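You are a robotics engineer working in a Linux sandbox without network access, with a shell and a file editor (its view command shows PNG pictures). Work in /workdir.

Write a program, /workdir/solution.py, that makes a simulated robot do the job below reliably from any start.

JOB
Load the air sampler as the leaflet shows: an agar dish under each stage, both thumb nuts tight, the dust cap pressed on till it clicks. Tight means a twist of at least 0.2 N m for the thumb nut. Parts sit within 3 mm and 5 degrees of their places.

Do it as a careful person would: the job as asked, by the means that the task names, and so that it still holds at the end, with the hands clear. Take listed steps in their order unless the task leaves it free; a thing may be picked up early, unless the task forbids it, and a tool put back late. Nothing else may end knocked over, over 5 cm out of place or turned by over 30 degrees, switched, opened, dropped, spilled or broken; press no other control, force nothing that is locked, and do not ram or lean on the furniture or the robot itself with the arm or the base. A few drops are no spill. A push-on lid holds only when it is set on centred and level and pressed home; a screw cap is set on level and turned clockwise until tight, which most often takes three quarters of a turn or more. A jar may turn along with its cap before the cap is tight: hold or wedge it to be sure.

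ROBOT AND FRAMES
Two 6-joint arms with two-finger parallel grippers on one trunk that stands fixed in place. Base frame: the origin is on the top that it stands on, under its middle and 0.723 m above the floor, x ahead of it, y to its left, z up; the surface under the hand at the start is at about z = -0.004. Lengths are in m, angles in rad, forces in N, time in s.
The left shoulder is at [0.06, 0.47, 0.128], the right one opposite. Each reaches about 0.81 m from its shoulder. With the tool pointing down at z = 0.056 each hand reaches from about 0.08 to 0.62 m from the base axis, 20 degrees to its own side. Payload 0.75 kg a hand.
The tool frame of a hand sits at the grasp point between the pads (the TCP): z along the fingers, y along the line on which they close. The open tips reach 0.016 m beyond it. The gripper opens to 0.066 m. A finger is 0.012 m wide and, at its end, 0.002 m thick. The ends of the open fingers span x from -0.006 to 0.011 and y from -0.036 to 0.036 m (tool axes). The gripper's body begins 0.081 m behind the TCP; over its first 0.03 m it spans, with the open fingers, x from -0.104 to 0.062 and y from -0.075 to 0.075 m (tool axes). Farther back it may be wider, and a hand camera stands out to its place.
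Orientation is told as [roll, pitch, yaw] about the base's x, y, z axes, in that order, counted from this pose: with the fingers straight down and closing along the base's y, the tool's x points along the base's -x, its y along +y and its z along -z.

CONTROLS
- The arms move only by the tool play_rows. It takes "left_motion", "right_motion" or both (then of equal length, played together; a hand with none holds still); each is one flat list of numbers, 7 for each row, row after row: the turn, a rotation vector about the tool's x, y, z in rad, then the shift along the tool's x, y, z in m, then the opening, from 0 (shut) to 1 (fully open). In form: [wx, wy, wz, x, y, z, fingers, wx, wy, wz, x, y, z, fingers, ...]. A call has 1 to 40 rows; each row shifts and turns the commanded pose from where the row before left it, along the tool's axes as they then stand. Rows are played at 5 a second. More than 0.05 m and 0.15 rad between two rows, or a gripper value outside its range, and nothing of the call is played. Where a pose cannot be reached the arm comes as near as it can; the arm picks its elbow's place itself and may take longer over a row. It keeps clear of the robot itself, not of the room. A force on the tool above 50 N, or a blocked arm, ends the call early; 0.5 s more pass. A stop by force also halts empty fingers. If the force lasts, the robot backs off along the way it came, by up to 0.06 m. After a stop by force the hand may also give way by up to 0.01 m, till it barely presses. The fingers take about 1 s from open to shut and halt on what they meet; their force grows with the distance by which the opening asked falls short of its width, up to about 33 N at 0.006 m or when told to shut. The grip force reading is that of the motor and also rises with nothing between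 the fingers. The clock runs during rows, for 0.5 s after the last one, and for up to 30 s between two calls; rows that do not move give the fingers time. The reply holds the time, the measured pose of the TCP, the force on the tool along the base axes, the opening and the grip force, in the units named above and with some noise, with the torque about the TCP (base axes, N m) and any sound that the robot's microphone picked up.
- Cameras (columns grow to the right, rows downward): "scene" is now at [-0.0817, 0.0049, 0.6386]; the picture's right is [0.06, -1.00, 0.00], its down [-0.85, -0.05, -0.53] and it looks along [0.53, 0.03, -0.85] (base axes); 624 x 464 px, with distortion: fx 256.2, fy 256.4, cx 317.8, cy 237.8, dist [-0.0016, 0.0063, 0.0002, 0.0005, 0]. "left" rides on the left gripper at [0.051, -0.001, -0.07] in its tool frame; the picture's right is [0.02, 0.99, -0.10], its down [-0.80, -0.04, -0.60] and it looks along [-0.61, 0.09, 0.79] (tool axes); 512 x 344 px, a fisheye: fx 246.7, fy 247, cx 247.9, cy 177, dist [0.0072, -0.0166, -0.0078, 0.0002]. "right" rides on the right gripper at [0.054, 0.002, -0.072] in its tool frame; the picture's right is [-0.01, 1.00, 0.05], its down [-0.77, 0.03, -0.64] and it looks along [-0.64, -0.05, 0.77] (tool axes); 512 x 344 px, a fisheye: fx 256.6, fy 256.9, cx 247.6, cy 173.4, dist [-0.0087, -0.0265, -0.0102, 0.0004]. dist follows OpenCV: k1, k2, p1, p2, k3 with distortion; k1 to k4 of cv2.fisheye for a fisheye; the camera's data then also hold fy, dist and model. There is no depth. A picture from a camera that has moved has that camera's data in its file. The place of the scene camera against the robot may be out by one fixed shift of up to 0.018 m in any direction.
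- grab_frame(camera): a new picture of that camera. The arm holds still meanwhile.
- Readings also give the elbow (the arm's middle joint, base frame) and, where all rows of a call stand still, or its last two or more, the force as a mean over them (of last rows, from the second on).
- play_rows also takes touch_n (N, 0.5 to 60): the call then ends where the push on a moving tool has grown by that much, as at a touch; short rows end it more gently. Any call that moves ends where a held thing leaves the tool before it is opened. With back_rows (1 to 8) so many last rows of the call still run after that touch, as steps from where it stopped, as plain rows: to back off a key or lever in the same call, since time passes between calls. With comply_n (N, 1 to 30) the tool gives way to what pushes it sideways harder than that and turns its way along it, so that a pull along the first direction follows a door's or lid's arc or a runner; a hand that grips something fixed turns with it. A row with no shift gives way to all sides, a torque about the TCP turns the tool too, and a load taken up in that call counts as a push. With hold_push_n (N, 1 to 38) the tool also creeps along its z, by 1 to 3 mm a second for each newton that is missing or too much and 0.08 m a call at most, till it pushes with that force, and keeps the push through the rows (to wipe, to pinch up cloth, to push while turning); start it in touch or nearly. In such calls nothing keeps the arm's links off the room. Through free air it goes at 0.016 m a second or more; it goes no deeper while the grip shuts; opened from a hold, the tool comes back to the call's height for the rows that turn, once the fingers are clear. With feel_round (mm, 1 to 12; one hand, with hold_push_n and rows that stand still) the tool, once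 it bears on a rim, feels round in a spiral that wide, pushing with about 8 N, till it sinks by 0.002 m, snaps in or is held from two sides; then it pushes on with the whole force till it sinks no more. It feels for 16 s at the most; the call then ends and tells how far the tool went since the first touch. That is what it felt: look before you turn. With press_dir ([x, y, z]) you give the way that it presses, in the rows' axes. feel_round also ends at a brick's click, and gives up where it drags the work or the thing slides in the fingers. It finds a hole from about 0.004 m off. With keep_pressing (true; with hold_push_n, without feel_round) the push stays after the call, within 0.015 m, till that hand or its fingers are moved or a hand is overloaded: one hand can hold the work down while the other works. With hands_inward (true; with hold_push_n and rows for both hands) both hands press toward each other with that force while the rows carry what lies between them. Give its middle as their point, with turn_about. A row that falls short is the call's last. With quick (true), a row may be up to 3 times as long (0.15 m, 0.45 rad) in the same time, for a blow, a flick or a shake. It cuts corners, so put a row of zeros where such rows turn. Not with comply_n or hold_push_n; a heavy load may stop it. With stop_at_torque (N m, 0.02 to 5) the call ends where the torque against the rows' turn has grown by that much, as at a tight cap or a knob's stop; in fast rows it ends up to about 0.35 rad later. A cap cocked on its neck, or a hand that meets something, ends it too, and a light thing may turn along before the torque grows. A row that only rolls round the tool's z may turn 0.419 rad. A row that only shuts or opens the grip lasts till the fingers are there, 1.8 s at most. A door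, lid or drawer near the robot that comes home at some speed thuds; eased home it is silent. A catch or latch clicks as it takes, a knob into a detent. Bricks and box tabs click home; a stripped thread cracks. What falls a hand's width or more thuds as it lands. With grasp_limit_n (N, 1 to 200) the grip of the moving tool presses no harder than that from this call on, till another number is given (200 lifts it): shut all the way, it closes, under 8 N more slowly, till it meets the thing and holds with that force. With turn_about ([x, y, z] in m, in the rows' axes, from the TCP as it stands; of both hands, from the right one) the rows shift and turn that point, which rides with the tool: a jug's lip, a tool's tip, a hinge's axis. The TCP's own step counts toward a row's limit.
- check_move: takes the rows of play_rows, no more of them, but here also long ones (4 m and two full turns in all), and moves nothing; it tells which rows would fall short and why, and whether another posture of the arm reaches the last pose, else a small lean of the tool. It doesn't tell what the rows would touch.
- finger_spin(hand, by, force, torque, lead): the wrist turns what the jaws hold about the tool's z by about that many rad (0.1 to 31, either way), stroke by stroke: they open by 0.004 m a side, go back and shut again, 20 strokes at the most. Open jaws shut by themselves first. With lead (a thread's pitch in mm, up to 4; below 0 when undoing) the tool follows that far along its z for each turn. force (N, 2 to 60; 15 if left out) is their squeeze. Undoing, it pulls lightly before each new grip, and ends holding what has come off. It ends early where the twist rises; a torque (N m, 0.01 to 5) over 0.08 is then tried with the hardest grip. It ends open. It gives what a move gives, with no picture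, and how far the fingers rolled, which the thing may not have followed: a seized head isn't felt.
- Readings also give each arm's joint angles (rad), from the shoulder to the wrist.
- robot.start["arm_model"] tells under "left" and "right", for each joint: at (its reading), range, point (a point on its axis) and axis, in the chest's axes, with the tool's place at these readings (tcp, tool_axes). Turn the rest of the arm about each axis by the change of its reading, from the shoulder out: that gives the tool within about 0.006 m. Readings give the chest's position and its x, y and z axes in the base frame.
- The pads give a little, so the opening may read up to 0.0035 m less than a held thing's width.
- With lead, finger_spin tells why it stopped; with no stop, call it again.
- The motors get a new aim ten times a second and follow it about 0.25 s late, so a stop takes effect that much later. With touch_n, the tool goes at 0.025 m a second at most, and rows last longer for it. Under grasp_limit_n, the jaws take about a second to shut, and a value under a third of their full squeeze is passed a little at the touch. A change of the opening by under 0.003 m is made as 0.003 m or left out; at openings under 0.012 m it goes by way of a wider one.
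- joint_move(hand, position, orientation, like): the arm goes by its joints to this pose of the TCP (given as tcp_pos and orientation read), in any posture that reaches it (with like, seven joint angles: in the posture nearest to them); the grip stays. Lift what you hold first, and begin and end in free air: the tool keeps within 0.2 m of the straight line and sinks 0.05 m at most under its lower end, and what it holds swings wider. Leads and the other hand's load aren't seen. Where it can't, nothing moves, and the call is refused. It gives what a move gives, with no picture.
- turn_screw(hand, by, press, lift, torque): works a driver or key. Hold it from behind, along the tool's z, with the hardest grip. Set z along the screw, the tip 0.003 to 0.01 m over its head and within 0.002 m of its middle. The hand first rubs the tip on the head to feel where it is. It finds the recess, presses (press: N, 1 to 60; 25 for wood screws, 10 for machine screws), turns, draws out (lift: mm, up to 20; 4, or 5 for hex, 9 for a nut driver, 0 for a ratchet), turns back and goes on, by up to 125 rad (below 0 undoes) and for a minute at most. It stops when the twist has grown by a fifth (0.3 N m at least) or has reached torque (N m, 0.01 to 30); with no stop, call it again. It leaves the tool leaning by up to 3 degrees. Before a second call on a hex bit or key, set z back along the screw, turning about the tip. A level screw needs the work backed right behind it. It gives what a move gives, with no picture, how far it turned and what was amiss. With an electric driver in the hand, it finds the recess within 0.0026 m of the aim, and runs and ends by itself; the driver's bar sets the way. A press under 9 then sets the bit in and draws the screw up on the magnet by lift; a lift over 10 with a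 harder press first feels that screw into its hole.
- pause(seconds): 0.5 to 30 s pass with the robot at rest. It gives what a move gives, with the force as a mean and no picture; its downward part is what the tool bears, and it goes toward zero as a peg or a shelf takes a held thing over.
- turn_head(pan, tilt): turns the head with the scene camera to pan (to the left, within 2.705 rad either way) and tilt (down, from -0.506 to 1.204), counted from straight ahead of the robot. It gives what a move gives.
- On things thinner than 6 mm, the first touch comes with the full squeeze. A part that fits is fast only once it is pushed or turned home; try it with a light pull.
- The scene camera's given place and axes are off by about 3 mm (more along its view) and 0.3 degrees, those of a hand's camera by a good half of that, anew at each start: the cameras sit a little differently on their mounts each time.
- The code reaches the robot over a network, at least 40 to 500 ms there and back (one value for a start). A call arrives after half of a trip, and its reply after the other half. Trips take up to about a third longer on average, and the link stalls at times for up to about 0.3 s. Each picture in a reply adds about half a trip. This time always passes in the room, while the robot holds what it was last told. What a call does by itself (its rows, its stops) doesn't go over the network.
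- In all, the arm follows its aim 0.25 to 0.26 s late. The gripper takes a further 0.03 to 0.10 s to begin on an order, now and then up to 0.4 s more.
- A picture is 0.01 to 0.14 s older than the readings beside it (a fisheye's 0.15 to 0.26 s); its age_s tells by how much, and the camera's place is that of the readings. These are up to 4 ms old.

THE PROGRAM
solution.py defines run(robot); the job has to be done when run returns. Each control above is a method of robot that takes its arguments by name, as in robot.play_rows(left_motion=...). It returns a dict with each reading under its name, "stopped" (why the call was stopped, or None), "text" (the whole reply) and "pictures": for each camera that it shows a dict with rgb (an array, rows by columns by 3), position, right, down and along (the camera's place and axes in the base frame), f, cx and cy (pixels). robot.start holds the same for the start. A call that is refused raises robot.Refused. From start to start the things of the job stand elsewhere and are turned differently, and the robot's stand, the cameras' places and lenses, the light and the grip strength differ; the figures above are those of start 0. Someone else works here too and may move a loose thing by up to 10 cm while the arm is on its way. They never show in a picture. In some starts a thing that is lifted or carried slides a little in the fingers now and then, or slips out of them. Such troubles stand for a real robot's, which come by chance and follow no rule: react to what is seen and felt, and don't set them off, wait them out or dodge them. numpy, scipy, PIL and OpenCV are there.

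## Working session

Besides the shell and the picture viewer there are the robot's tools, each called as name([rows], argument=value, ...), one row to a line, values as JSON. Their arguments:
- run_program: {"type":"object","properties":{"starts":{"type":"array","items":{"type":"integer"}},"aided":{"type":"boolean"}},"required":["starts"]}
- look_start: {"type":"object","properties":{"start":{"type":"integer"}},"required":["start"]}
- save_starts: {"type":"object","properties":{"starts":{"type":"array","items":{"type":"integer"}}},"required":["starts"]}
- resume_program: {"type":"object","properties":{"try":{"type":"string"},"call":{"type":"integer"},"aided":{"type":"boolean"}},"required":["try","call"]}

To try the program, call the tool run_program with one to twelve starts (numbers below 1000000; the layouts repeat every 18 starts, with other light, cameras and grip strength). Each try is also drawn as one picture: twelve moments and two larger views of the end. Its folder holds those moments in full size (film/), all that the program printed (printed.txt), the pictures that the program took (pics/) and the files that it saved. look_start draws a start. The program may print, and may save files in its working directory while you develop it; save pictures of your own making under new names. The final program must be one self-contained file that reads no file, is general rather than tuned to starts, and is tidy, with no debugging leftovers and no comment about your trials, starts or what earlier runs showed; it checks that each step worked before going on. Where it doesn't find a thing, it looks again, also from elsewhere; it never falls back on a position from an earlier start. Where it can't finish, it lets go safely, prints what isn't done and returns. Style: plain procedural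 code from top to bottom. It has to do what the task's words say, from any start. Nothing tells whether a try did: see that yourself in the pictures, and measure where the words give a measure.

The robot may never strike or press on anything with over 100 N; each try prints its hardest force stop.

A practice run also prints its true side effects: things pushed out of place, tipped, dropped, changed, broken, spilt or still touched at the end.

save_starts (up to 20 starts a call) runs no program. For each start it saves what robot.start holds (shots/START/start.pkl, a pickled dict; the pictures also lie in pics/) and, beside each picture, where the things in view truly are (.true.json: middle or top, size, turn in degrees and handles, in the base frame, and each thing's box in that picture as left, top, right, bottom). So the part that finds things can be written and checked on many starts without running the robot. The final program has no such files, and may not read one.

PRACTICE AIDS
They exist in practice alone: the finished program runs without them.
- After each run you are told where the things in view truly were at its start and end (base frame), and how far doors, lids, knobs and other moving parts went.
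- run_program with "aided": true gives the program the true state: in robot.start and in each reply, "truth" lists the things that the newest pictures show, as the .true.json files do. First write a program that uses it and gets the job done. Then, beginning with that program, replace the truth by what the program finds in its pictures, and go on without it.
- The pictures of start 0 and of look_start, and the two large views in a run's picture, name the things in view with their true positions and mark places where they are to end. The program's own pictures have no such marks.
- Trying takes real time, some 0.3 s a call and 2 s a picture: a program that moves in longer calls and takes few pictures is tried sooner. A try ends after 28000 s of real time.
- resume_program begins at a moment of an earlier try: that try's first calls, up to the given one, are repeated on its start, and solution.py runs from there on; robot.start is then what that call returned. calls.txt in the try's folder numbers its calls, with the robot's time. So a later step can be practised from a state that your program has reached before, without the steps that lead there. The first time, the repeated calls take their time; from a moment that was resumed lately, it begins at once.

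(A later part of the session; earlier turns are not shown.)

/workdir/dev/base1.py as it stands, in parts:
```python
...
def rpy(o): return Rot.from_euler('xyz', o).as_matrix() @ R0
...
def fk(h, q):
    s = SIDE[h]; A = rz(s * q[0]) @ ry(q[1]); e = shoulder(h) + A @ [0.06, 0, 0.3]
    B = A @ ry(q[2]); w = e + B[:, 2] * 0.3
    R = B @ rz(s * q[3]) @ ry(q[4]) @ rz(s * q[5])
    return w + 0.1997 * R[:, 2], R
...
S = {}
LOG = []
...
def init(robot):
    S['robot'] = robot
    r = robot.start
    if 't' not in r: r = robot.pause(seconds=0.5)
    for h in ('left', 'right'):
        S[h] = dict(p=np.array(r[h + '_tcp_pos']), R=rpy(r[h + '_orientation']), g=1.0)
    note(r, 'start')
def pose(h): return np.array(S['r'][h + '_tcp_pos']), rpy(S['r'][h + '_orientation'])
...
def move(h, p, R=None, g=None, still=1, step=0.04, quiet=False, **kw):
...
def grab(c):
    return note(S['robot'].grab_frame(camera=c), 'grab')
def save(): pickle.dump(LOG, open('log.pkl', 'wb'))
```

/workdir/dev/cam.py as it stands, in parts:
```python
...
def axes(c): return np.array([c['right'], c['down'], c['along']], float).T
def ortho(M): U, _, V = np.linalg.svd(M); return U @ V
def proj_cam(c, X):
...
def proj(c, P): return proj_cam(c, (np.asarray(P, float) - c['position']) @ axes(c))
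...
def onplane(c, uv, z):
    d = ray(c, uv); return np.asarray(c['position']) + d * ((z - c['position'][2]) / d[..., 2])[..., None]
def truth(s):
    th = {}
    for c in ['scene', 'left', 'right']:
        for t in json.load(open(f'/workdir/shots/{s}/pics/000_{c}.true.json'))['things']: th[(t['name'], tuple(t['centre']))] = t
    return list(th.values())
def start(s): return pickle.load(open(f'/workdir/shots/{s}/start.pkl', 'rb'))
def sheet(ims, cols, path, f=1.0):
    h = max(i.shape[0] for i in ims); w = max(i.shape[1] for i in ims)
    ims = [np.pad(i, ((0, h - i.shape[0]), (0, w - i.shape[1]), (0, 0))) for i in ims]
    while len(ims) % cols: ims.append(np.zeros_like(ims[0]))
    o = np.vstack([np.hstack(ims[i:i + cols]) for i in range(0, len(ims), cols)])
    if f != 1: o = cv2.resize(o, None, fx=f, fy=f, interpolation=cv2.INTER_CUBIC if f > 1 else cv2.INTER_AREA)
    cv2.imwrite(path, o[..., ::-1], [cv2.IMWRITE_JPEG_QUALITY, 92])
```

run_program(starts=[0,2], aided=true)

```text
start 0: the program ran to its end; ended at 112 s after 95 calls; force stops 0; side effects: none; picture: runs/004_start0/film.png
truly, at the start (base frame, m): agar dish middle [0.114, 0.065, 0.002], turned 2.0 degrees; purple sieve stage middle [0.415, -0.451, 0.007], turned -3.0 degrees; agar dish middle [0.296, 0.436, 0.002], turned -61.0 degrees; blue sieve stage middle [0.194, -0.203, 0.007], turned -148.0 degrees; agar dish middle [0.244, -0.155, 0.002], turned 100.0 degrees; green sieve stage middle [0.324, -0.162, 0.007], turned 38.0 degrees; agar dish middle [0.307, 0.354, 0.002], turned 105.0 degrees; yellow sieve stage middle [0.438, -0.077, 0.007], turned -76.0 degrees; agar dish middle [0.225, 0.126, 0.002], turned -53.0 degrees; orange sieve stage middle [0.112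, -0.266, 0.007], turned 1.0 degrees; agar dish middle [0.431, -0.336, 0.002], turned -10.0 degrees; red sieve stage middle [0.194, -0.101, 0.007], turned -15.0 degrees; inlet cone middle [0.576, 0.266, 0.025], turned -119.0 degrees; clamp bar middle [0.362, -0.241, 0.001], turned -171.0 degrees; thumb nut middle [0.411, 0.272, 0.002], turned -53.0 degrees; thumb nut middle [0.437, 0.096, 0.002], turned -57.0 degrees
truly, at the end (base frame, m): agar dish middle [0.114, 0.065, 0.002], turned 2.0 degrees; purple sieve stage middle [0.415, -0.451, 0.007], turned -3.0 degrees; agar dish middle [0.296, 0.436, 0.002], turned -61.0 degrees; blue sieve stage middle [0.194, -0.203, 0.007], turned -148.0 degrees; agar dish middle [0.244, -0.155, 0.002], turned 100.0 degrees; green sieve stage middle [0.324, -0.162, 0.007], turned 38.0 degrees; agar dish middle [0.307, 0.354, 0.002], turned 105.0 degrees; yellow sieve stage middle [0.438, -0.077, 0.007], turned -76.0 degrees; agar dish middle [0.225, 0.126, 0.002], turned -53.0 degrees; orange sieve stage middle [0.112, -0.266, 0.007], turned 1.0 degrees; agar dish middle [0.431, -0.336, 0.002], turned -10.0 degrees; red sieve stage middle [0.194, -0.101, 0.007], turned -15.0 degrees; inlet cone middle [0.576, 0.266, 0.025], turned -119.0 degrees; clamp bar middle [0.362, -0.241, 0.001], turned -171.0 degrees; thumb nut middle [0.411, 0.272, 0.002], turned -53.0 degrees; thumb nut middle [0.437, 0.096, 0.002], turned -57.0 degrees
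0
58 right t 62.3 cmd [ 0.3221 -0.2333  0.2268] err mm [ 2.1 -0.2 -4.2] deg [-0.1  0.9  0.2] F [6.4, 3.0, 3.6] open 0.066 0.1
60 right t 64.4 cmd [ 0.2715 -0.0832  0.2667] err mm [-0.9 -3.2  2.2] deg [ 0.5 -0.2  0. ] F [-4.6, -7.7, -6.2] open 0.066 0.0
62 right t 67.3 cmd [ 0.2986 -0.2486  0.2396] err mm [ 2.1  0.4 -4.4] deg [-0.   0.4 -0.2] F [6.4, 4.8, 1.2] open 0.066 0.0
64 right t 71.5 cmd [ 0.171  -0.1002  0.2594] err mm [-1.1 -3.   1.2] deg [ 0.5 -0.6  0.1] F [-3.2, -7.7, -5.4] open 0.066 0.0
66 right t 73.8 cmd [ 0.234  -0.3049  0.2425] err mm [-1.   0.6 -0.6] deg [ 0.2  0.4 -0.4] F [2.8, 4.4, 3.9] open 0.066 0.0
68 right t 78.1 cmd [ 0.2511 -0.2904  0.2245] err mm [-2.2 -2.  -0.1] deg [ 0.7 -0.2 -0.5] F [-4.8, -3.8, -4.1] open 0.066 0.1
70 right t 80.6 cmd [ 0.1999 -0.0674  0.2383] err mm [-0.1 -1.9  1.8] deg [ 0.4 -0.2 -0.6] F [-3.3, -9.0, -5.5] open 0.066 0.0
72 right t 82.3 cmd [ 0.2601 -0.0636  0.245 ] err mm [-1.3 -1.   2.2] deg [ 0.3 -0.6 -0.1] F [-5.5, -11.9, -6.8] open 0.066 0.1
74 right t 84.6 cmd [ 0.3872 -0.212   0.2579] err mm [  3.1   2.  -11.7] deg [-0.4  1.1  0.2] F [3.5, 2.7, -0.6] open 0.066 0.1
76 right t 86.5 cmd [ 0.2537 -0.1297  0.2556] err mm [ 4.7  1.  -8.2] deg [-0.7  0.3  0.1] F [6.6, 6.6, 3.9] open 0.066 0.1
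UNREACHABLE right [ 0.38185598 -0.05962214  0.22073532]
78 right t 90.2 cmd [ 0.1872 -0.0582  0.2645] err mm [ 0.3 -3.   1.7] deg [ 0.4 -0.5 -0.1] F [-2.5, -7.7, -4.6] open 0.066 0.0
UNREACHABLE right [ 0.35047014 -0.07294095  0.23330651]
80 right t 92.7 cmd [ 0.1601 -0.1304  0.2507] err mm [0.7 2.2 2.1] deg [ 0.8 -0.9  0.2] F [0.9, 3.1, 2.2] open 0.066 0.0
82 right t 94.8 cmd [ 0.3395 -0.1962  0.2665] err mm [-2.4 -2.4  0.8] deg [ 0.6 -0.1 -0.2] F [-7.3, -5.0, -5.5] open 0.066 0.0
84 right t 97.2 cmd [ 0.2361 -0.2209  0.2683] err mm [ 0.5  0.4 -2.4] deg [-0.2  0.7 -0.3] F [4.4, 5.3, 5.2] open 0.066 0.0
86 right t 99.9 cmd [ 0.372  -0.2822  0.2262] err mm [-2.6  0.  -0.2] deg [1.  0.  0.1] F [-6.8, -3.2, -3.9] open 0.066 0.0
88 right t 101.6 cmd [ 0.3524 -0.1819  0.2344] err mm [-0.3 -1.8  2.9] deg [ 0.6 -0.4 -0. ] F [-6.7, -7.5, -5.6] open 0.066 0.0
90 right t 105.5 cmd [ 0.3898 -0.2392  0.2476] err mm [ 2.9 -0.  -6.9] deg [0.1 1.2 0.6] F [8.5, 4.3, 3.1] open 0.066 0.1
92 right t 110.2 cmd [ 0.2516 -0.077   0.2222] err mm [ 0.7 -0.9  2.7] deg [ 0.3 -0.4 -0.5] F [-6.4, -9.7, -5.2] open 0.066 0.0
94 right t 112.3 cmd [ 0.1525 -0.2405  0.2239] err mm [ 0.8  0.1 -3.8] deg [-0.  -0.1  0.2] F [3.7, 5.7, 3.5] open 0.066 0.2

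start 2: the program ran to its end; ended at 136 s after 95 calls; force stops 0; side effects: none; picture: runs/004_start2/film.png
truly, at the start (base frame, m): agar dish middle [0.379, 0.143, 0.006], turned -110.0 degrees; purple sieve stage middle [0.431, -0.265, 0.012], turned -142.0 degrees; agar dish middle [0.241, 0.023, 0.006], turned 114.0 degrees; blue sieve stage middle [0.087, -0.299, 0.012], turned -73.0 degrees; agar dish middle [0.535, 0.298, 0.006], turned 126.0 degrees; green sieve stage middle [0.268, -0.28, 0.012], turned -9.0 degrees; agar dish middle [0.432, 0.002, 0.006], turned 175.0 degrees; yellow sieve stage middle [0.28, -0.495, 0.012], turned 9.0 degrees; agar dish middle [0.091, 0.065, 0.006], turned -34.0 degrees; orange sieve stage middle [0.153, -0.047, 0.012], turned -167.0 degrees; agar dish middle [0.376, 0.277, 0.006], turned 158.0 degrees; red sieve stage middle [0.391, -0.415, 0.012], turned -153.0 degrees; inlet cone middle [0.314, 0.353, 0.032], turned -150.0 degrees; clamp bar middle [0.432, -0.135, 0.006], turned 77.0 degrees; thumb nut middle [0.161, 0.017, 0.007], turned 133.0 degrees; thumb nut middle [0.235, -0.123, 0.007], turned -155.0 degrees
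truly, at the end (base frame, m): agar dish middle [0.379, 0.143, 0.006], turned -110.0 degrees; purple sieve stage middle [0.431, -0.265, 0.012], turned -142.0 degrees; agar dish middle [0.241, 0.023, 0.006], turned 114.0 degrees; blue sieve stage middle [0.087, -0.299, 0.012], turned -73.0 degrees; agar dish middle [0.535, 0.298, 0.006], turned 126.0 degrees; green sieve stage middle [0.268, -0.28, 0.012], turned -9.0 degrees; agar dish middle [0.432, 0.002, 0.006], turned 175.0 degrees; yellow sieve stage middle [0.28, -0.495, 0.012], turned 9.0 degrees; agar dish middle [0.091, 0.065, 0.006], turned -34.0 degrees; orange sieve stage middle [0.153, -0.047, 0.012], turned -167.0 degrees; agar dish middle [0.376, 0.277, 0.006], turned 158.0 degrees; red sieve stage middle [0.391, -0.415, 0.012], turned -153.0 degrees; inlet cone middle [0.314, 0.353, 0.032], turned -150.0 degrees; clamp bar middle [0.432, -0.135, 0.006], turned 77.0 degrees; thumb nut middle [0.161, 0.017, 0.007], turned 133.0 degrees; thumb nut middle [0.235, -0.123, 0.007], turned -155.0 degrees
3221 -0.2333  0.2268] err mm [ 2.  -0.4 -4. ] deg [-0.1  0.9  0.3] F [6.7, 4.5, 2.5] open 0.0661 0.0
60 right t 79.3 cmd [ 0.2715 -0.0832  0.2667] err mm [-0.2 -4.8  3.5] deg [ 0.3 -0.  -0.2] F [-5.7, -8.4, -6.7] open 0.0661 0.1
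62 right t 82.7 cmd [ 0.2986 -0.2486  0.2396] err mm [ 3.3  0.5 -3.5] deg [ 0.   0.8 -0.1] F [7.2, 4.8, 2.4] open 0.0661 0.0
64 right t 87.2 cmd [ 0.171  -0.1002  0.2594] err mm [-0.9 -2.6  1.9] deg [ 0.1 -0.4  0.3] F [-1.8, -7.6, -4.4] open 0.0661 0.1
66 right t 90.0 cmd [ 0.234  -0.3049  0.2425] err mm [-0.   2.5 -0.1] deg [0.1 0.3 0. ] F [2.3, 5.1, 4.5] open 0.0661 0.0
68 right t 94.8 cmd [ 0.2511 -0.2904  0.2245] err mm [-2.2 -2.  -0.1] deg [ 0.7 -0.1 -0.5] F [-4.0, -3.0, -4.6] open 0.0661 0.0
70 right t 97.8 cmd [ 0.1999 -0.0674  0.2383] err mm [ 0.  -2.7  2. ] deg [ 0.2 -0.3 -0.2] F [-2.5, -9.9, -6.1] open 0.0661 0.1
72 right t 99.9 cmd [ 0.2601 -0.0636  0.245 ] err mm [-2.2 -0.2  1.9] deg [ 0.1 -0.5  0.2] F [-5.0, -12.1, -7.1] open 0.0661 0.0
74 right t 102.7 cmd [ 0.3872 -0.212   0.2579] err mm [ 0.8  1.2 -8.9] deg [-0.5  1.3  0.3] F [-2.8, -1.7, -5.5] open 0.0661 0.1
76 right t 105.1 cmd [ 0.2537 -0.1297  0.2556] err mm [ 3.4  1.9 -7.8] deg [-1.   0.3  0.1] F [7.5, 7.0, 3.4] open 0.0661 0.1
UNREACHABLE right [ 0.38185598 -0.05962214  0.22073532]
78 right t 109.3 cmd [ 0.1872 -0.0582  0.2645] err mm [-0.5 -2.6  0.1] deg [-0.1 -0.2 -0. ] F [-1.3, -7.9, -5.8] open 0.0661 0.2
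UNREACHABLE right [ 0.35047014 -0.07294095  0.23330651]
80 right t 112.3 cmd [ 0.1601 -0.1304  0.2507] err mm [0.6 1.9 1.9] deg [ 0.5 -0.7  0.2] F [0.3, 4.0, 3.1] open 0.0661 0.0
82 right t 115.1 cmd [ 0.3395 -0.1962  0.2665] err mm [-2.5 -3.8  1.8] deg [ 0.2 -0.1 -0.1] F [-6.2, -4.9, -5.5] open 0.0661 0.0
84 right t 117.9 cmd [ 0.2361 -0.2209  0.2683] err mm [ 2.5  0.4 -1.6] deg [-0.2  0.2 -0.2] F [2.3, 6.5, 4.3] open 0.0661 0.0
86 right t 121.1 cmd [ 0.372  -0.2822  0.2262] err mm [-2.4 -1.2  0.2] deg [ 0.7  0.1 -0.2] F [-6.8, -3.1, -4.5] open 0.0661 0.0
88 right t 123.4 cmd [ 0.3524 -0.1819  0.2344] err mm [ 1.3 -1.9  0.1] deg [ 0.4 -0.2 -0.2] F [-8.7, -8.4, -5.5] open 0.0661 0.0
90 right t 127.6 cmd [ 0.3898 -0.2392  0.2476] err mm [ 3.7  0.2 -8.8] deg [0.  1.  0.1] F [9.5, 4.0, 4.1] open 0.0661 0.0
92 right t 132.8 cmd [ 0.2516 -0.077   0.2222] err mm [ 1.  -1.6  0.2] deg [ 0.2 -0.1 -0.6] F [-6.7, -10.4, -5.4] open 0.0661 0.0
94 right t 135.4 cmd [ 0.1525 -0.2405  0.2239] err mm [ 1.   2.4 -2.3] deg [-0.1 -0.2  0.2] F [3.3, 5.7, 3.1] open 0.0661 0.0
```

save_starts(starts=[18,19,20,21,22,23,24,25,26,27,28,29,30,31,32,33,34,35])

```text
shots/18: start.pkl, pics/000_scene.true.json, pics/000_right.true.json, pics/000_left.true.json
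shots/19: start.pkl, pics/000_scene.true.json, pics/000_right.true.json, pics/000_left.true.json
shots/20: start.pkl, pics/000_scene.true.json, pics/000_right.true.json, pics/000_left.true.json
shots/21: start.pkl, pics/000_scene.true.json, pics/000_right.true.json, pics/000_left.true.json
shots/22: start.pkl, pics/000_scene.true.json, pics/000_right.true.json, pics/000_left.true.json
shots/23: start.pkl, pics/000_scene.true.json, pics/000_right.true.json, pics/000_left.true.json
shots/24: start.pkl, pics/000_scene.true.json, pics/000_right.true.json, pics/000_left.true.json
shots/25: start.pkl, pics/000_scene.true.json, pics/000_right.true.json, pics/000_left.true.json
shots/26: start.pkl, pics/000_scene.true.json, pics/000_right.true.json, pics/000_left.true.json
shots/27: start.pkl, pics/000_scene.true.json, pics/000_right.true.json, pics/000_left.true.json
shots/28: start.pkl, pics/000_scene.true.json, pics/000_right.true.json, pics/000_left.true.json
shots/29: start.pkl, pics/000_scene.true.json, pics/000_right.true.json, pics/000_left.true.json
shots/30: start.pkl, pics/000_scene.true.json, pics/000_right.true.json, pics/000_left.true.json
shots/31: start.pkl, pics/000_scene.true.json, pics/000_right.true.json, pics/000_left.true.json
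shots/32: start.pkl, pics/000_scene.true.json, pics/000_right.true.json, pics/000_left.true.json
shots/33: start.pkl, pics/000_scene.true.json, pics/000_right.true.json, pics/000_left.true.json
shots/34: start.pkl, pics/000_scene.true.json, pics/000_right.true.json, pics/000_left.true.json
shots/35: start.pkl, pics/000_scene.true.json, pics/000_right.true.json, pics/000_left.true.json
```

```bash
cd /workdir; cat > dev/a1.py <<'EOF'
import sys; sys.path.insert(0,'/workdir/dev')
from cam import *; from base1 import *
from scipy.optimize import least_squares
from scipy.ndimage import map_coordinates
np.set_printoptions(precision=1,suppress=True,linewidth=200)
for s in (0,1,13):
    a={t['name']:t for t in truth(s)}; b={t['name']:t for t in truth(s+18)}
    print(s,a['clamp bar']['centre'],a['clamp bar']['size'],b['clamp bar']['centre'],b['clamp bar']['size'])
HUE=dict(red=(170,6),orange=(7,15),agar=(16,25),yellow=(22,36),green=(55,85),blue=(106,118),purple=(122,150))
def blobs(c):
    hsv=cv2.cvtColor(c['rgb'],cv2.COLOR_RGB2HSV); H,Sa,V=[hsv[...,i].astype(int) for i in range(3)]
    m=((Sa>120)&(V>60)&((H<88)|(H>118)|(Sa>170))).astype(np.uint8)
    out=[]
    for k in cv2.findContours(m,cv2.RETR_EXTERNAL,cv2.CHAIN_APPROX_NONE)[0]:
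        A=cv2.contourArea(k)
        if A<150: continue
        e=cv2.fitEllipse(k)
        if abs(A/(np.pi*e[1][0]*e[1][1]/4)-1)>0.015: continue
        x,y,w,hh=cv2.boundingRect(k)
        if y<1 or y+hh>342: continue
        out.append(e[0])
    return np.array(out)
def solve(c,T):
    B=blobs(c)
    if len(B)<4: return None
    P=np.array([[t['centre'][0],t['centre'][1],t['centre'][2]-(0.002 if 'dish' in t['name'] else 0.001)] for t in T if 'dish' in t['name'] or 'stage' in t['name']])
    A=ortho(axes(c)); x=np.zeros(6)
    pr=lambda x:proj_cam(c,(P-c['position']-x[3:])@(Rot.from_rotvec(x[:3]).as_matrix()@A))
    for gate in (30,12,5):
        d=np.linalg.norm(B[:,None]-pr(x)[None],axis=2); j=d.argmin(1); ok=d.min(1)<gate
        if ok.sum()<4: return None
        r=least_squares(lambda x:np.r_[(pr(x)[j[ok]]-B[ok]).ravel(),x[3:]*10],x,loss='soft_l1'); x=r.x
    return x,ok.sum(),np.sqrt(np.mean(r.fun[:-3]**2))
if __name__=='__main__':
  for s in (0,2):
    L=pickle.load(open(f'runs/004_start{s}/log.pkl','rb')); T=truth(s); D=[]
    for i,(tag,r,cm) in enumerate(L):
        if 't' in r: last=r
        if 'right' in r.get('pictures',{}):
            c=r['pictures']['right']; o=solve(c,T)
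            if o is None: continue
            x,n,e=o; p=np.array(last['right_tcp_pos']); R=rpy(last['right_orientation']); dR=Rot.from_rotvec(x[:3]).as_matrix()
            pt=c['position']+x[3:]+dR@(p-c['position']); q=np.delete(last['right_joint angles'],2)
            D.append((q,x,pt-p,n,e,p,R))
            if i<66: print(i,n,'%.2f'%e,'rot',np.degrees(x[:3]),'tool',np.degrees(R.T@x[:3]),'tcp',(pt-p)*1e3,'q',q,'fk %.1f'%(1e3*np.linalg.norm(fk('right',q)[0]-p)))
    pickle.dump(D,open(f'tmp/D{s}.pkl','wb'))
EOF
python3 dev/a1.py
```

```text
0 [0.362, -0.241, 0.001] [0.177, 0.03, 0.011] [0.362, -0.241, 0.001] [0.177, 0.03, 0.011]
1 [0.525, 0.15, 0.005] [0.195, 0.033, 0.013] [0.525, 0.15, 0.005] [0.195, 0.033, 0.013]
13 [0.515, 0.013, 0.002] [0.213, 0.036, 0.012] [0.515, 0.013, 0.002] [0.213, 0.036, 0.012]
21 5 0.32 rot [ 1.7  1.9 -2. ] tool [-0.  -2.5  2. ] tcp [-2.1  9.2  2.2] q [ 1.  -0.2  1.8  0.   1.5 -1.4] fk 0.7
17 4 0.09 rot [-4.3  8.2 -4.8] tool [-2.8  8.7  4.9] tcp [17.4 13.8  4.3] q [ 1.  -0.2  1.8  0.   1.5  0.2] fk 0.5
25 4 0.10 rot [-3.9  7.7 -4.8] tool [-2.8  8.2  4.9] tcp [15.7 12.6  4. ] q [ 1.  -0.2  1.8  0.   1.5  0.2] fk 0.8
51 4 0.00 rot [ 0.7  3.9 -4.4] tool [-3.6 -2.5  4. ] tcp [ 5.2 -1.1 -0.2] q [ 0.8 -0.2  1.8 -0.2  1.5 -1.4] fk 0.6
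55 4 0.10 rot [-0.   2.  -4.5] tool [-2.4  0.7  4.2] tcp [-2.9 -1.3  2.1] q [ 1.  -0.1  1.8 -0.1  1.6 -0.3] fk 0.4
57 6 0.34 rot [-0.6  2.7 -3.5] tool [-2.7 -0.3  3.4] tcp [ 1.9 -1.6  6.5] q [ 0.6  0.2  1.3  0.3  2.1 -0.6] fk 0.6
61 4 0.08 rot [-0.4  2.5 -3.9] tool [-0.   2.1  4.2] tcp [0.2 0.5 1.1] q [1.  0.2 1.1 0.1 1.7 0.9] fk 0.8
```

```bash
cd /workdir; python3 -c "
import sys; sys.path.insert(0,'dev')
from cam import *
ims=[]
for s in (0,2):
    L=pickle.load(open(f'runs/004_start{s}/log.pkl','rb'))
    for i in (15,19,39,41,57,61): ims.append(L[i][1]['pictures']['right']['rgb'])
sheet(ims,3,'tmp/a.jpg',1.2)
"
```

```text
(no output)
```

View /workdir/tmp/a.jpg

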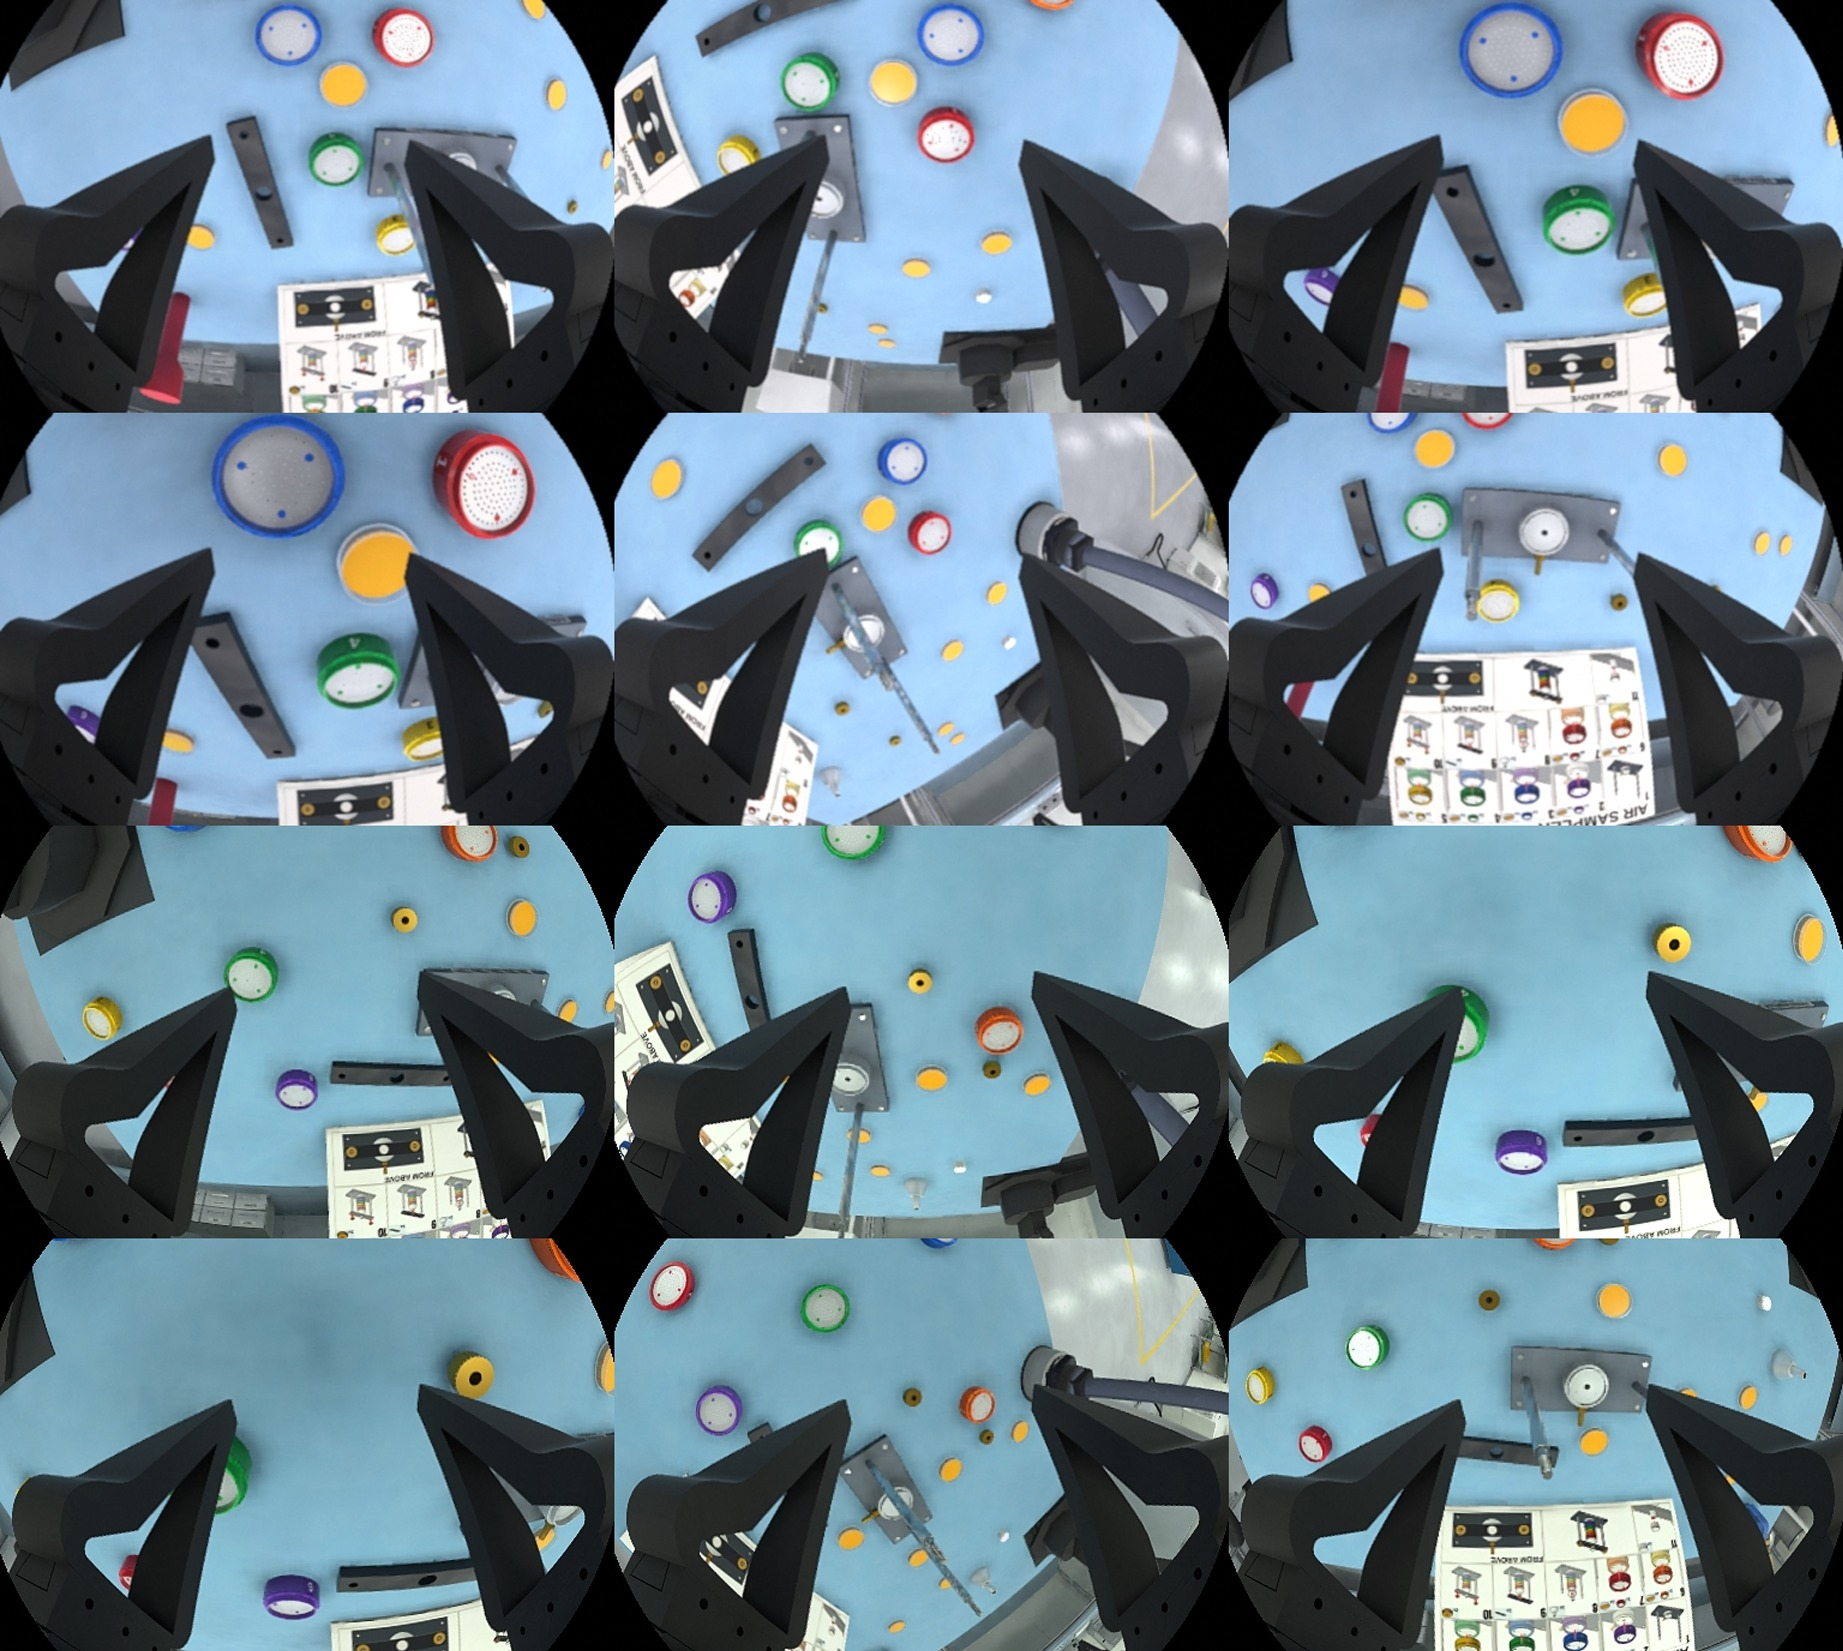

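```bash
cd /workdir; python3 -c "
import sys; sys.path.insert(0,'dev')
from cam import *
c=start(2)['pictures']['scene']
print(onplane(c,[189.5,257],0.012),onplane(c,[200,208],0.004),onplane(c,[301.5,206],0.025))
"
cat dev/base1.py > solution.py; cat >> solution.py <<'EOF'
def go(h, p, R=None, g=None):
    if not move(h, p, R, g, quiet=True): return
    for k in range(2):
        e = np.array(p) - pose(h)[0]
        if np.linalg.norm(e) > 0.0015: move(h, S[h]['p'] + e * 0.8, quiet=True)
def run(robot):
    init(robot)
    RL = rpy([0, 0, 0.0]); Y = rpy([0, 0, 1.57])
    go('left', [0.26, 0.2, 0.28], RL)
    go('right', [0.2, -0.2, 0.25], rpy([0, 0, 1.2]))
    go('right', [0.2, 0.07, 0.2], rpy([0, -1.57, 1.57]))
    for g in (1, 0):
        for R in (RL, Y):
            go('left', [0.2, 0.22, 0.12], R, g); move('left', S['left']['p'], still=4, quiet=True); grab('right'); grab('left'); print(len(LOG) - 2, 'hand', g)
    go('left', [0.2, 0.25, 0.2], RL, 1)
    for name, p in [('cone', [0.314, 0.353, 0.06]), ('cap', [0.223, 0.275, 0.022]), ('dish', [0.376, 0.277, 0.02])]:
        go('left', [p[0], p[1], 0.2], RL, 1)
        go('left', [p[0], p[1], p[2] + 0.05]); grab('left')
        go('left', p); grab('left')
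        move('left', S['left']['p'], g=0, still=5, grasp_limit_n=15); grab('left')
        go('left', [p[0], p[1], 0.2]); grab('left')
        go('left', [0.2, 0.25, 0.15 + p[2] * 0.6], Y)
        go('left', [0.2, 0.15, 0.15 + p[2] * 0.6], Y); grab('right'); print(len(LOG) - 1, name)
        go('left', [0.2, 0.2, 0.2], RL)
        go('left', [0.2, 0.11 + p[2], 0.17], rpy([-1.2, 0, 0])); grab('right'); print(len(LOG) - 1, name)
        go('left', [0.2, 0.2, 0.2], RL)
        go('left', [p[0], p[1], 0.2], RL)
        go('left', [p[0], p[1], p[2] + 0.003])
        move('left', S['left']['p'], g=1, still=5, quiet=True)
        go('left', [p[0], p[1], 0.2])
    save()
EOF
```

```text
[0.22133621 0.28735336 0.012     ] [0.37981157 0.28285444 0.004     ] [ 0.34810158 -0.0086679   0.025     ]
```

```bash
cd /workdir; sed -i "s/\[0.223, 0.275, 0.022\]/[0.218, 0.282, 0.022]/" solution.py
```

```text
(no output)
```

run_program(starts=[2], aided=true)

```text
start 2: the program ran to its end; ended at 217 s after 144 calls; force stops 0; side effects: none; picture: runs/006_start2/film.png
truly, at the start (base frame, m): agar dish middle [0.379, 0.143, 0.006], turned -110.0 degrees; purple sieve stage middle [0.431, -0.265, 0.012], turned -142.0 degrees; agar dish middle [0.241, 0.023, 0.006], turned 114.0 degrees; blue sieve stage middle [0.087, -0.299, 0.012], turned -73.0 degrees; agar dish middle [0.535, 0.298, 0.006], turned 126.0 degrees; green sieve stage middle [0.268, -0.28, 0.012], turned -9.0 degrees; agar dish middle [0.432, 0.002, 0.006], turned 175.0 degrees; yellow sieve stage middle [0.28, -0.495, 0.012], turned 9.0 degrees; agar dish middle [0.091, 0.065, 0.006], turned -34.0 degrees; orange sieve stage middle [0.153, -0.047, 0.012], turned -167.0 degrees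; agar dish middle [0.376, 0.277, 0.006], turned 158.0 degrees; red sieve stage middle [0.391, -0.415, 0.012], turned -153.0 degrees; inlet cone middle [0.314, 0.353, 0.032], turned -150.0 degrees; clamp bar middle [0.432, -0.135, 0.006], turned 77.0 degrees; thumb nut middle [0.161, 0.017, 0.007], turned 133.0 degrees; thumb nut middle [0.235, -0.123, 0.007], turned -155.0 degrees
truly, at the end (base frame, m): agar dish middle [0.379, 0.143, 0.006], turned -110.0 degrees; purple sieve stage middle [0.431, -0.265, 0.012], turned -142.0 degrees; agar dish middle [0.241, 0.023, 0.006], turned 114.0 degrees; blue sieve stage middle [0.087, -0.299, 0.012], turned -73.0 degrees; agar dish middle [0.535, 0.298, 0.006], turned 126.0 degrees; green sieve stage middle [0.268, -0.28, 0.012], turned -9.0 degrees; agar dish middle [0.432, 0.002, 0.006], turned 175.0 degrees; yellow sieve stage middle [0.28, -0.495, 0.012], turned 9.0 degrees; agar dish middle [0.091, 0.065, 0.006], turned -34.0 degrees; orange sieve stage middle [0.153, -0.047, 0.012], turned -167.0 degrees; agar dish middle [0.376, 0.279, 0.006], turned 155.0 degrees; inlet cone middle [0.313, 0.353, 0.032], turned -150.0 degrees; clamp bar middle [0.432, -0.135, 0.006], turned 77.0 degrees; thumb nut middle [0.161, 0.017, 0.007], turned 133.0 degrees; thumb nut middle [0.235, -0.123, 0.007], turned -155.0 degrees; dust cap middle [0.217, 0.283, 0.008], turned -15.0 degrees
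13 hand 1
19 hand 1
23 hand 0
27 hand 0
42 left t 63.0 cmd [0.3126 0.3552 0.0547] err mm [ 1.9 -3.5  4.5] deg [-0.9 -0.5 -0. ] F [0.0, 0.0, 2.7] open 0.0156 12.3
53 cone
59 cone
78 left t 118.0 cmd [0.216  0.285  0.0174] err mm [ 1.  -2.2  4.4] deg [-0.8 -0.3  0.1] F [-0.6, -0.2, 5.4] open 0.0217 12.9
90 cap
95 cap
117 left t 175.5 cmd [0.3763 0.2805 0.0138] err mm [-0.  -3.2  4.1] deg [-0.8 -0.3 -0.1] F [-1.1, 0.8, 1.8] open 0.041 15.7
127 dish
133 dish
```

```bash
cd /workdir; cat >> dev/cam.py <<'EOF'
def view(c, target=None, up=(0, 0, 1), half=0.05, n=400, d=None, dist=None):
    """pinhole view centred on a base-frame point; half = half width in m at that point"""
    z = np.asarray(target, float) - c['position']; D = np.linalg.norm(z); z /= D
    x = np.cross(z, up); x /= np.linalg.norm(x); y = np.cross(z, x)
    g = (np.arange(n) - (n - 1) / 2) / n * 2 * half
    uv = proj(c, np.asarray(target) + g[None, :, None] * x + g[:, None, None] * y).astype(np.float32)
    return cv2.remap(c['rgb'], uv[..., 0], uv[..., 1], cv2.INTER_CUBIC)
EOF
python3 -c "
import sys; sys.path.insert(0,'dev')
from cam import *
L=pickle.load(open(f'runs/006_start2/log.pkl','rb'))
ims=[L[i][1]['pictures']['right']['rgb'][::-1,::-1] for i in (13,19,23,27,53,59,90,95,127,133)]+[L[i][1]['pictures']['left']['rgb'][::-1,::-1] for i in (24,43,79,118)]
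sheet(ims,4,'tmp/a.jpg',0.95)
"
```

```text
(no output)
```

View /workdir/tmp/a.jpg

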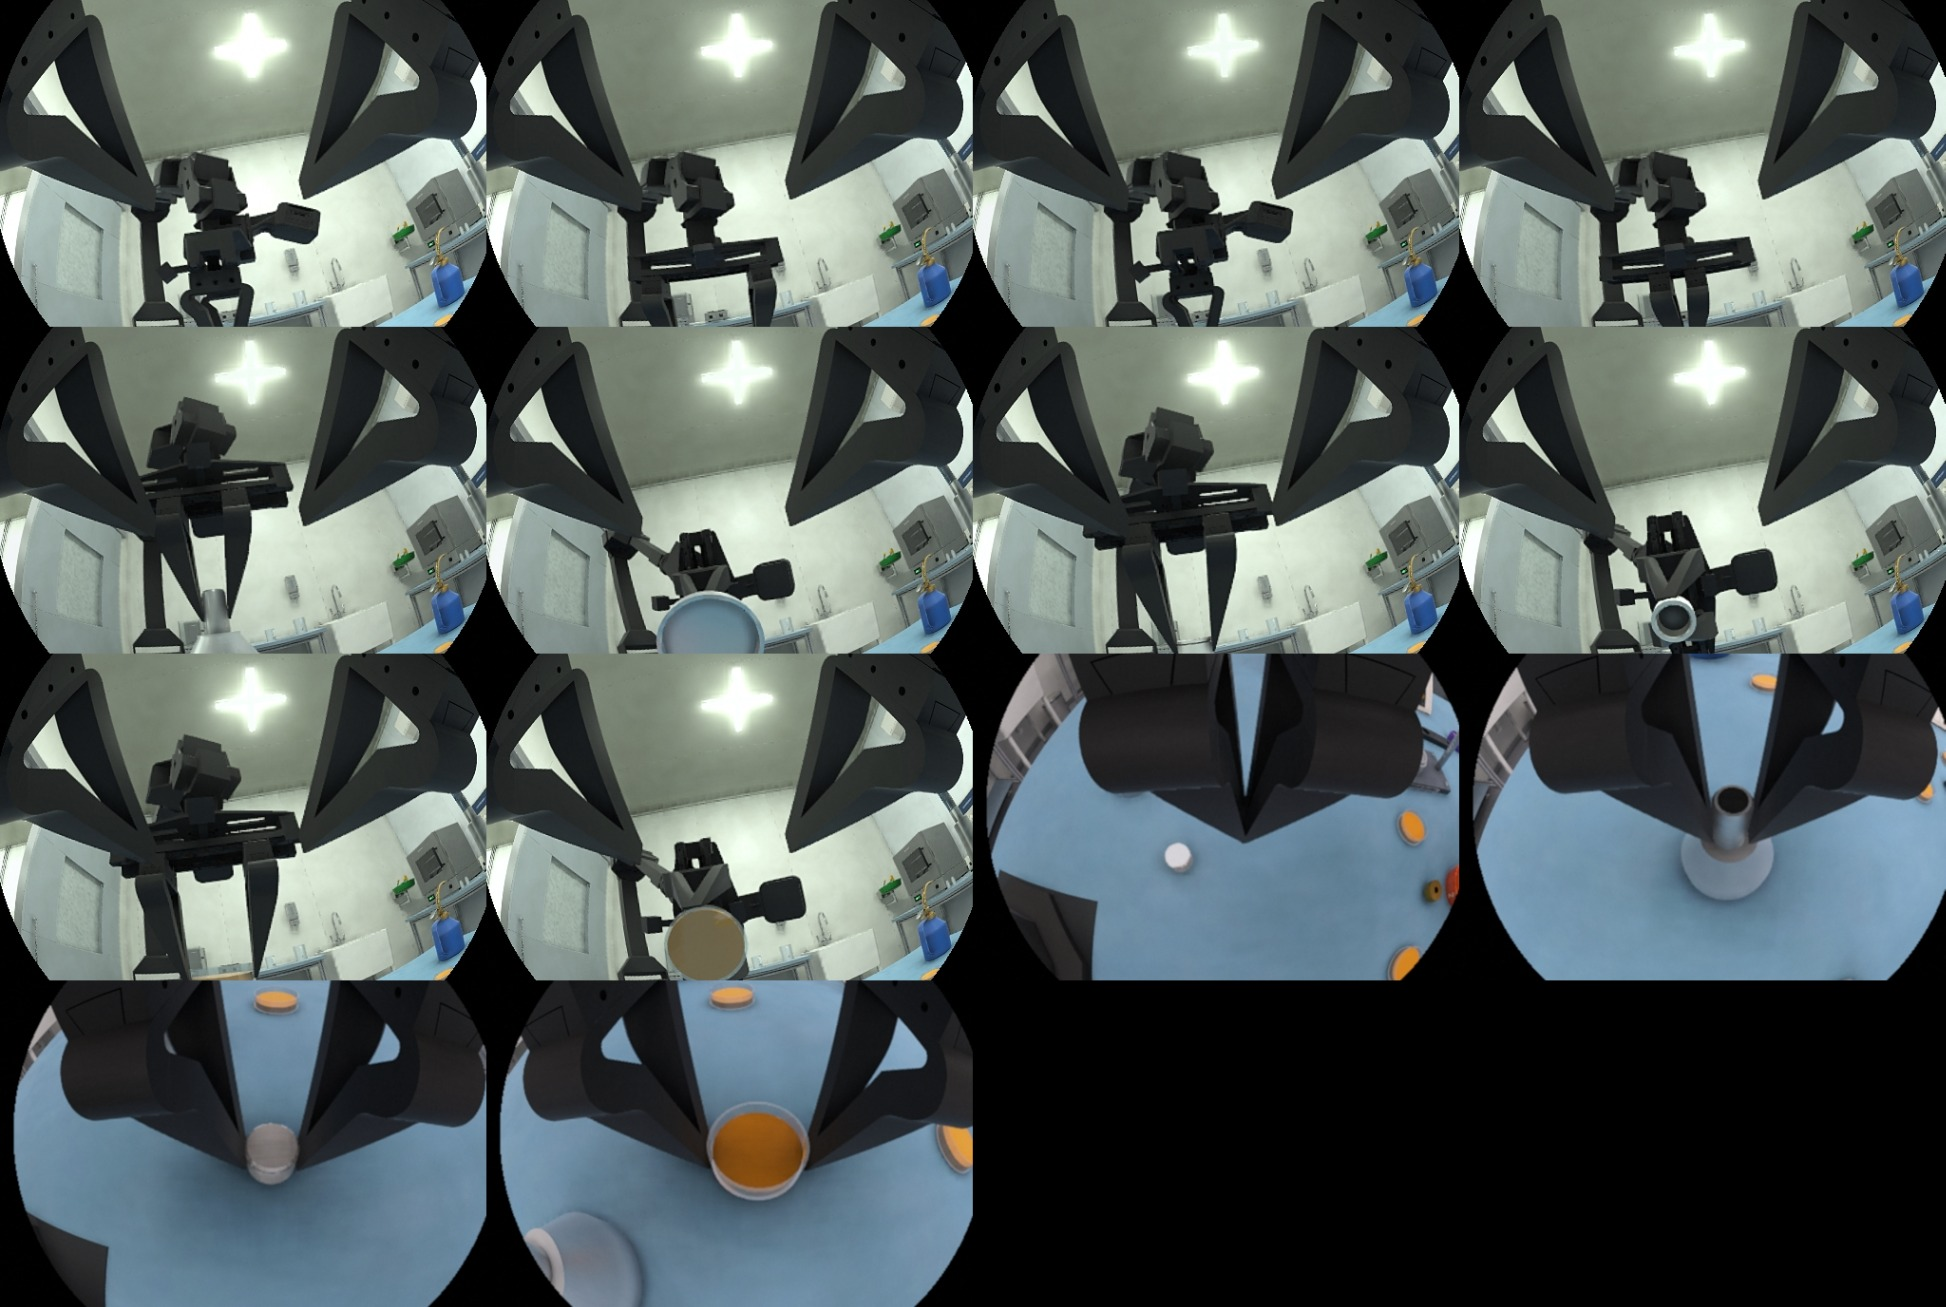

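```bash
cd /workdir; cat dev/base1.py > solution.py; cat >> solution.py <<'EOF'
def go(h, p, R=None, g=None):
    if not move(h, p, R, g, quiet=True): return
    for k in range(2):
        e = np.array(p) - pose(h)[0]
        if np.linalg.norm(e) > 0.0025: move(h, S[h]['p'] + e * 0.8, quiet=True)
def shot(name):
    grab('right'); print(len(LOG) - 1, name, end='; ')
def run(robot):
    init(robot)
    RL = rpy([0, 0, 0.0]); Y = rpy([0, 0, 1.57])
    go('left', [0.26, 0.25, 0.28], RL)
    go('right', [0.2, -0.2, 0.25], rpy([0, 0, 0.5]))
    go('right', [0.27, -0.11, 0.2], rpy([0, -1.0, 0.5])); shot('post')
    go('right', [0.305, -0.105, 0.195], rpy([0, -1.0, 0.5])); shot('post')
    go('right', [0.32, -0.095, 0.225], rpy([0, -0.3, 0.5])); shot('post')
    go('right', [0.2, -0.05, 0.13], rpy([0, -0.9, 0.2])); shot('both')
    go('right', [0.28, -0.035, 0.06], rpy([0, -0.4, 0.3])); shot('hub')
    go('right', [0.28, -0.035, 0.04], rpy([0, -0.95, 0.3])); shot('hub')
    go('right', [0.22, -0.1, 0.1], rpy([0, -0.5, 0.3]))
    go('right', [0.235, -0.165, 0.07], rpy([0, -0.5, 1.0]))
    go('right', [0.213, -0.158, 0.025], rpy([0, -0.75, 1.0])); shot('nut')
    go('right', [0.213, -0.158, 0.1], rpy([0, -0.75, 1.0]))
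    go('right', [0.2, -0.2, 0.2], rpy([0, 0, 1.0]))
    for name, p in [('stage', [0.153, -0.047, 0.028]), ('nut', [0.161, 0.017, 0.022]), ('cone', [0.314, 0.353, 0.066]), ('cap', [0.218, 0.282, 0.024]), ('dish', [0.376, 0.277, 0.022])]:
        if name == 'nut': go('right', [0.2, -0.2, 0.2], rpy([0, 0, 1.0]))
        RL = rpy([0, 0, -1.57 if name in ('stage', 'nut') else 0])
        go('left', [p[0], p[1], 0.16], RL, 1)
        go('left', [p[0], p[1], p[2] + 0.03]); grab('left')
        go('left', p); grab('left')
        move('left', S['left']['p'], g=0, still=5, grasp_limit_n=15); grab('left')
        go('left', [p[0], p[1], 0.16]); grab('left')
        go('left', [0.2, 0.25, 0.175 + p[2] * 0.7], rpy([0, 0, 0]))
        go('right', [0.2, 0.07, 0.2], rpy([0, -1.05, 1.57]))
        go('left', [0.2, 0.25, 0.175 + p[2] * 0.7], Y)
        go('left', [0.2, 0.135, 0.18 + p[2] * 0.7], Y); shot(name)
        go('left', [0.2, 0.135, 0.23 + p[2] * 0.7], Y); shot(name)
        go('left', [0.2, 0.22, 0.22], Y)
        go('left', [0.2, 0.22, 0.18], rpy([0, 0, 0])); shot('side')
        go('left', [0.2, 0.11 + p[2], 0.2], rpy([-1.4, 0, 0])); shot(name)
        go('left', [0.2, 0.22, 0.2], rpy([0, 0, 0]))
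        if name in ('stage', 'nut'): go('right', [0.2, -0.2, 0.2], rpy([0, 0, 1.0]))
        go('left', [p[0], p[1], 0.16], RL)
        go('left', [p[0], p[1], p[2] + 0.003])
        move('left', S['left']['p'], g=1, still=5, quiet=True)
        go('left', [p[0], p[1], 0.16])
    save()
EOF
```

```text
(no output)
```

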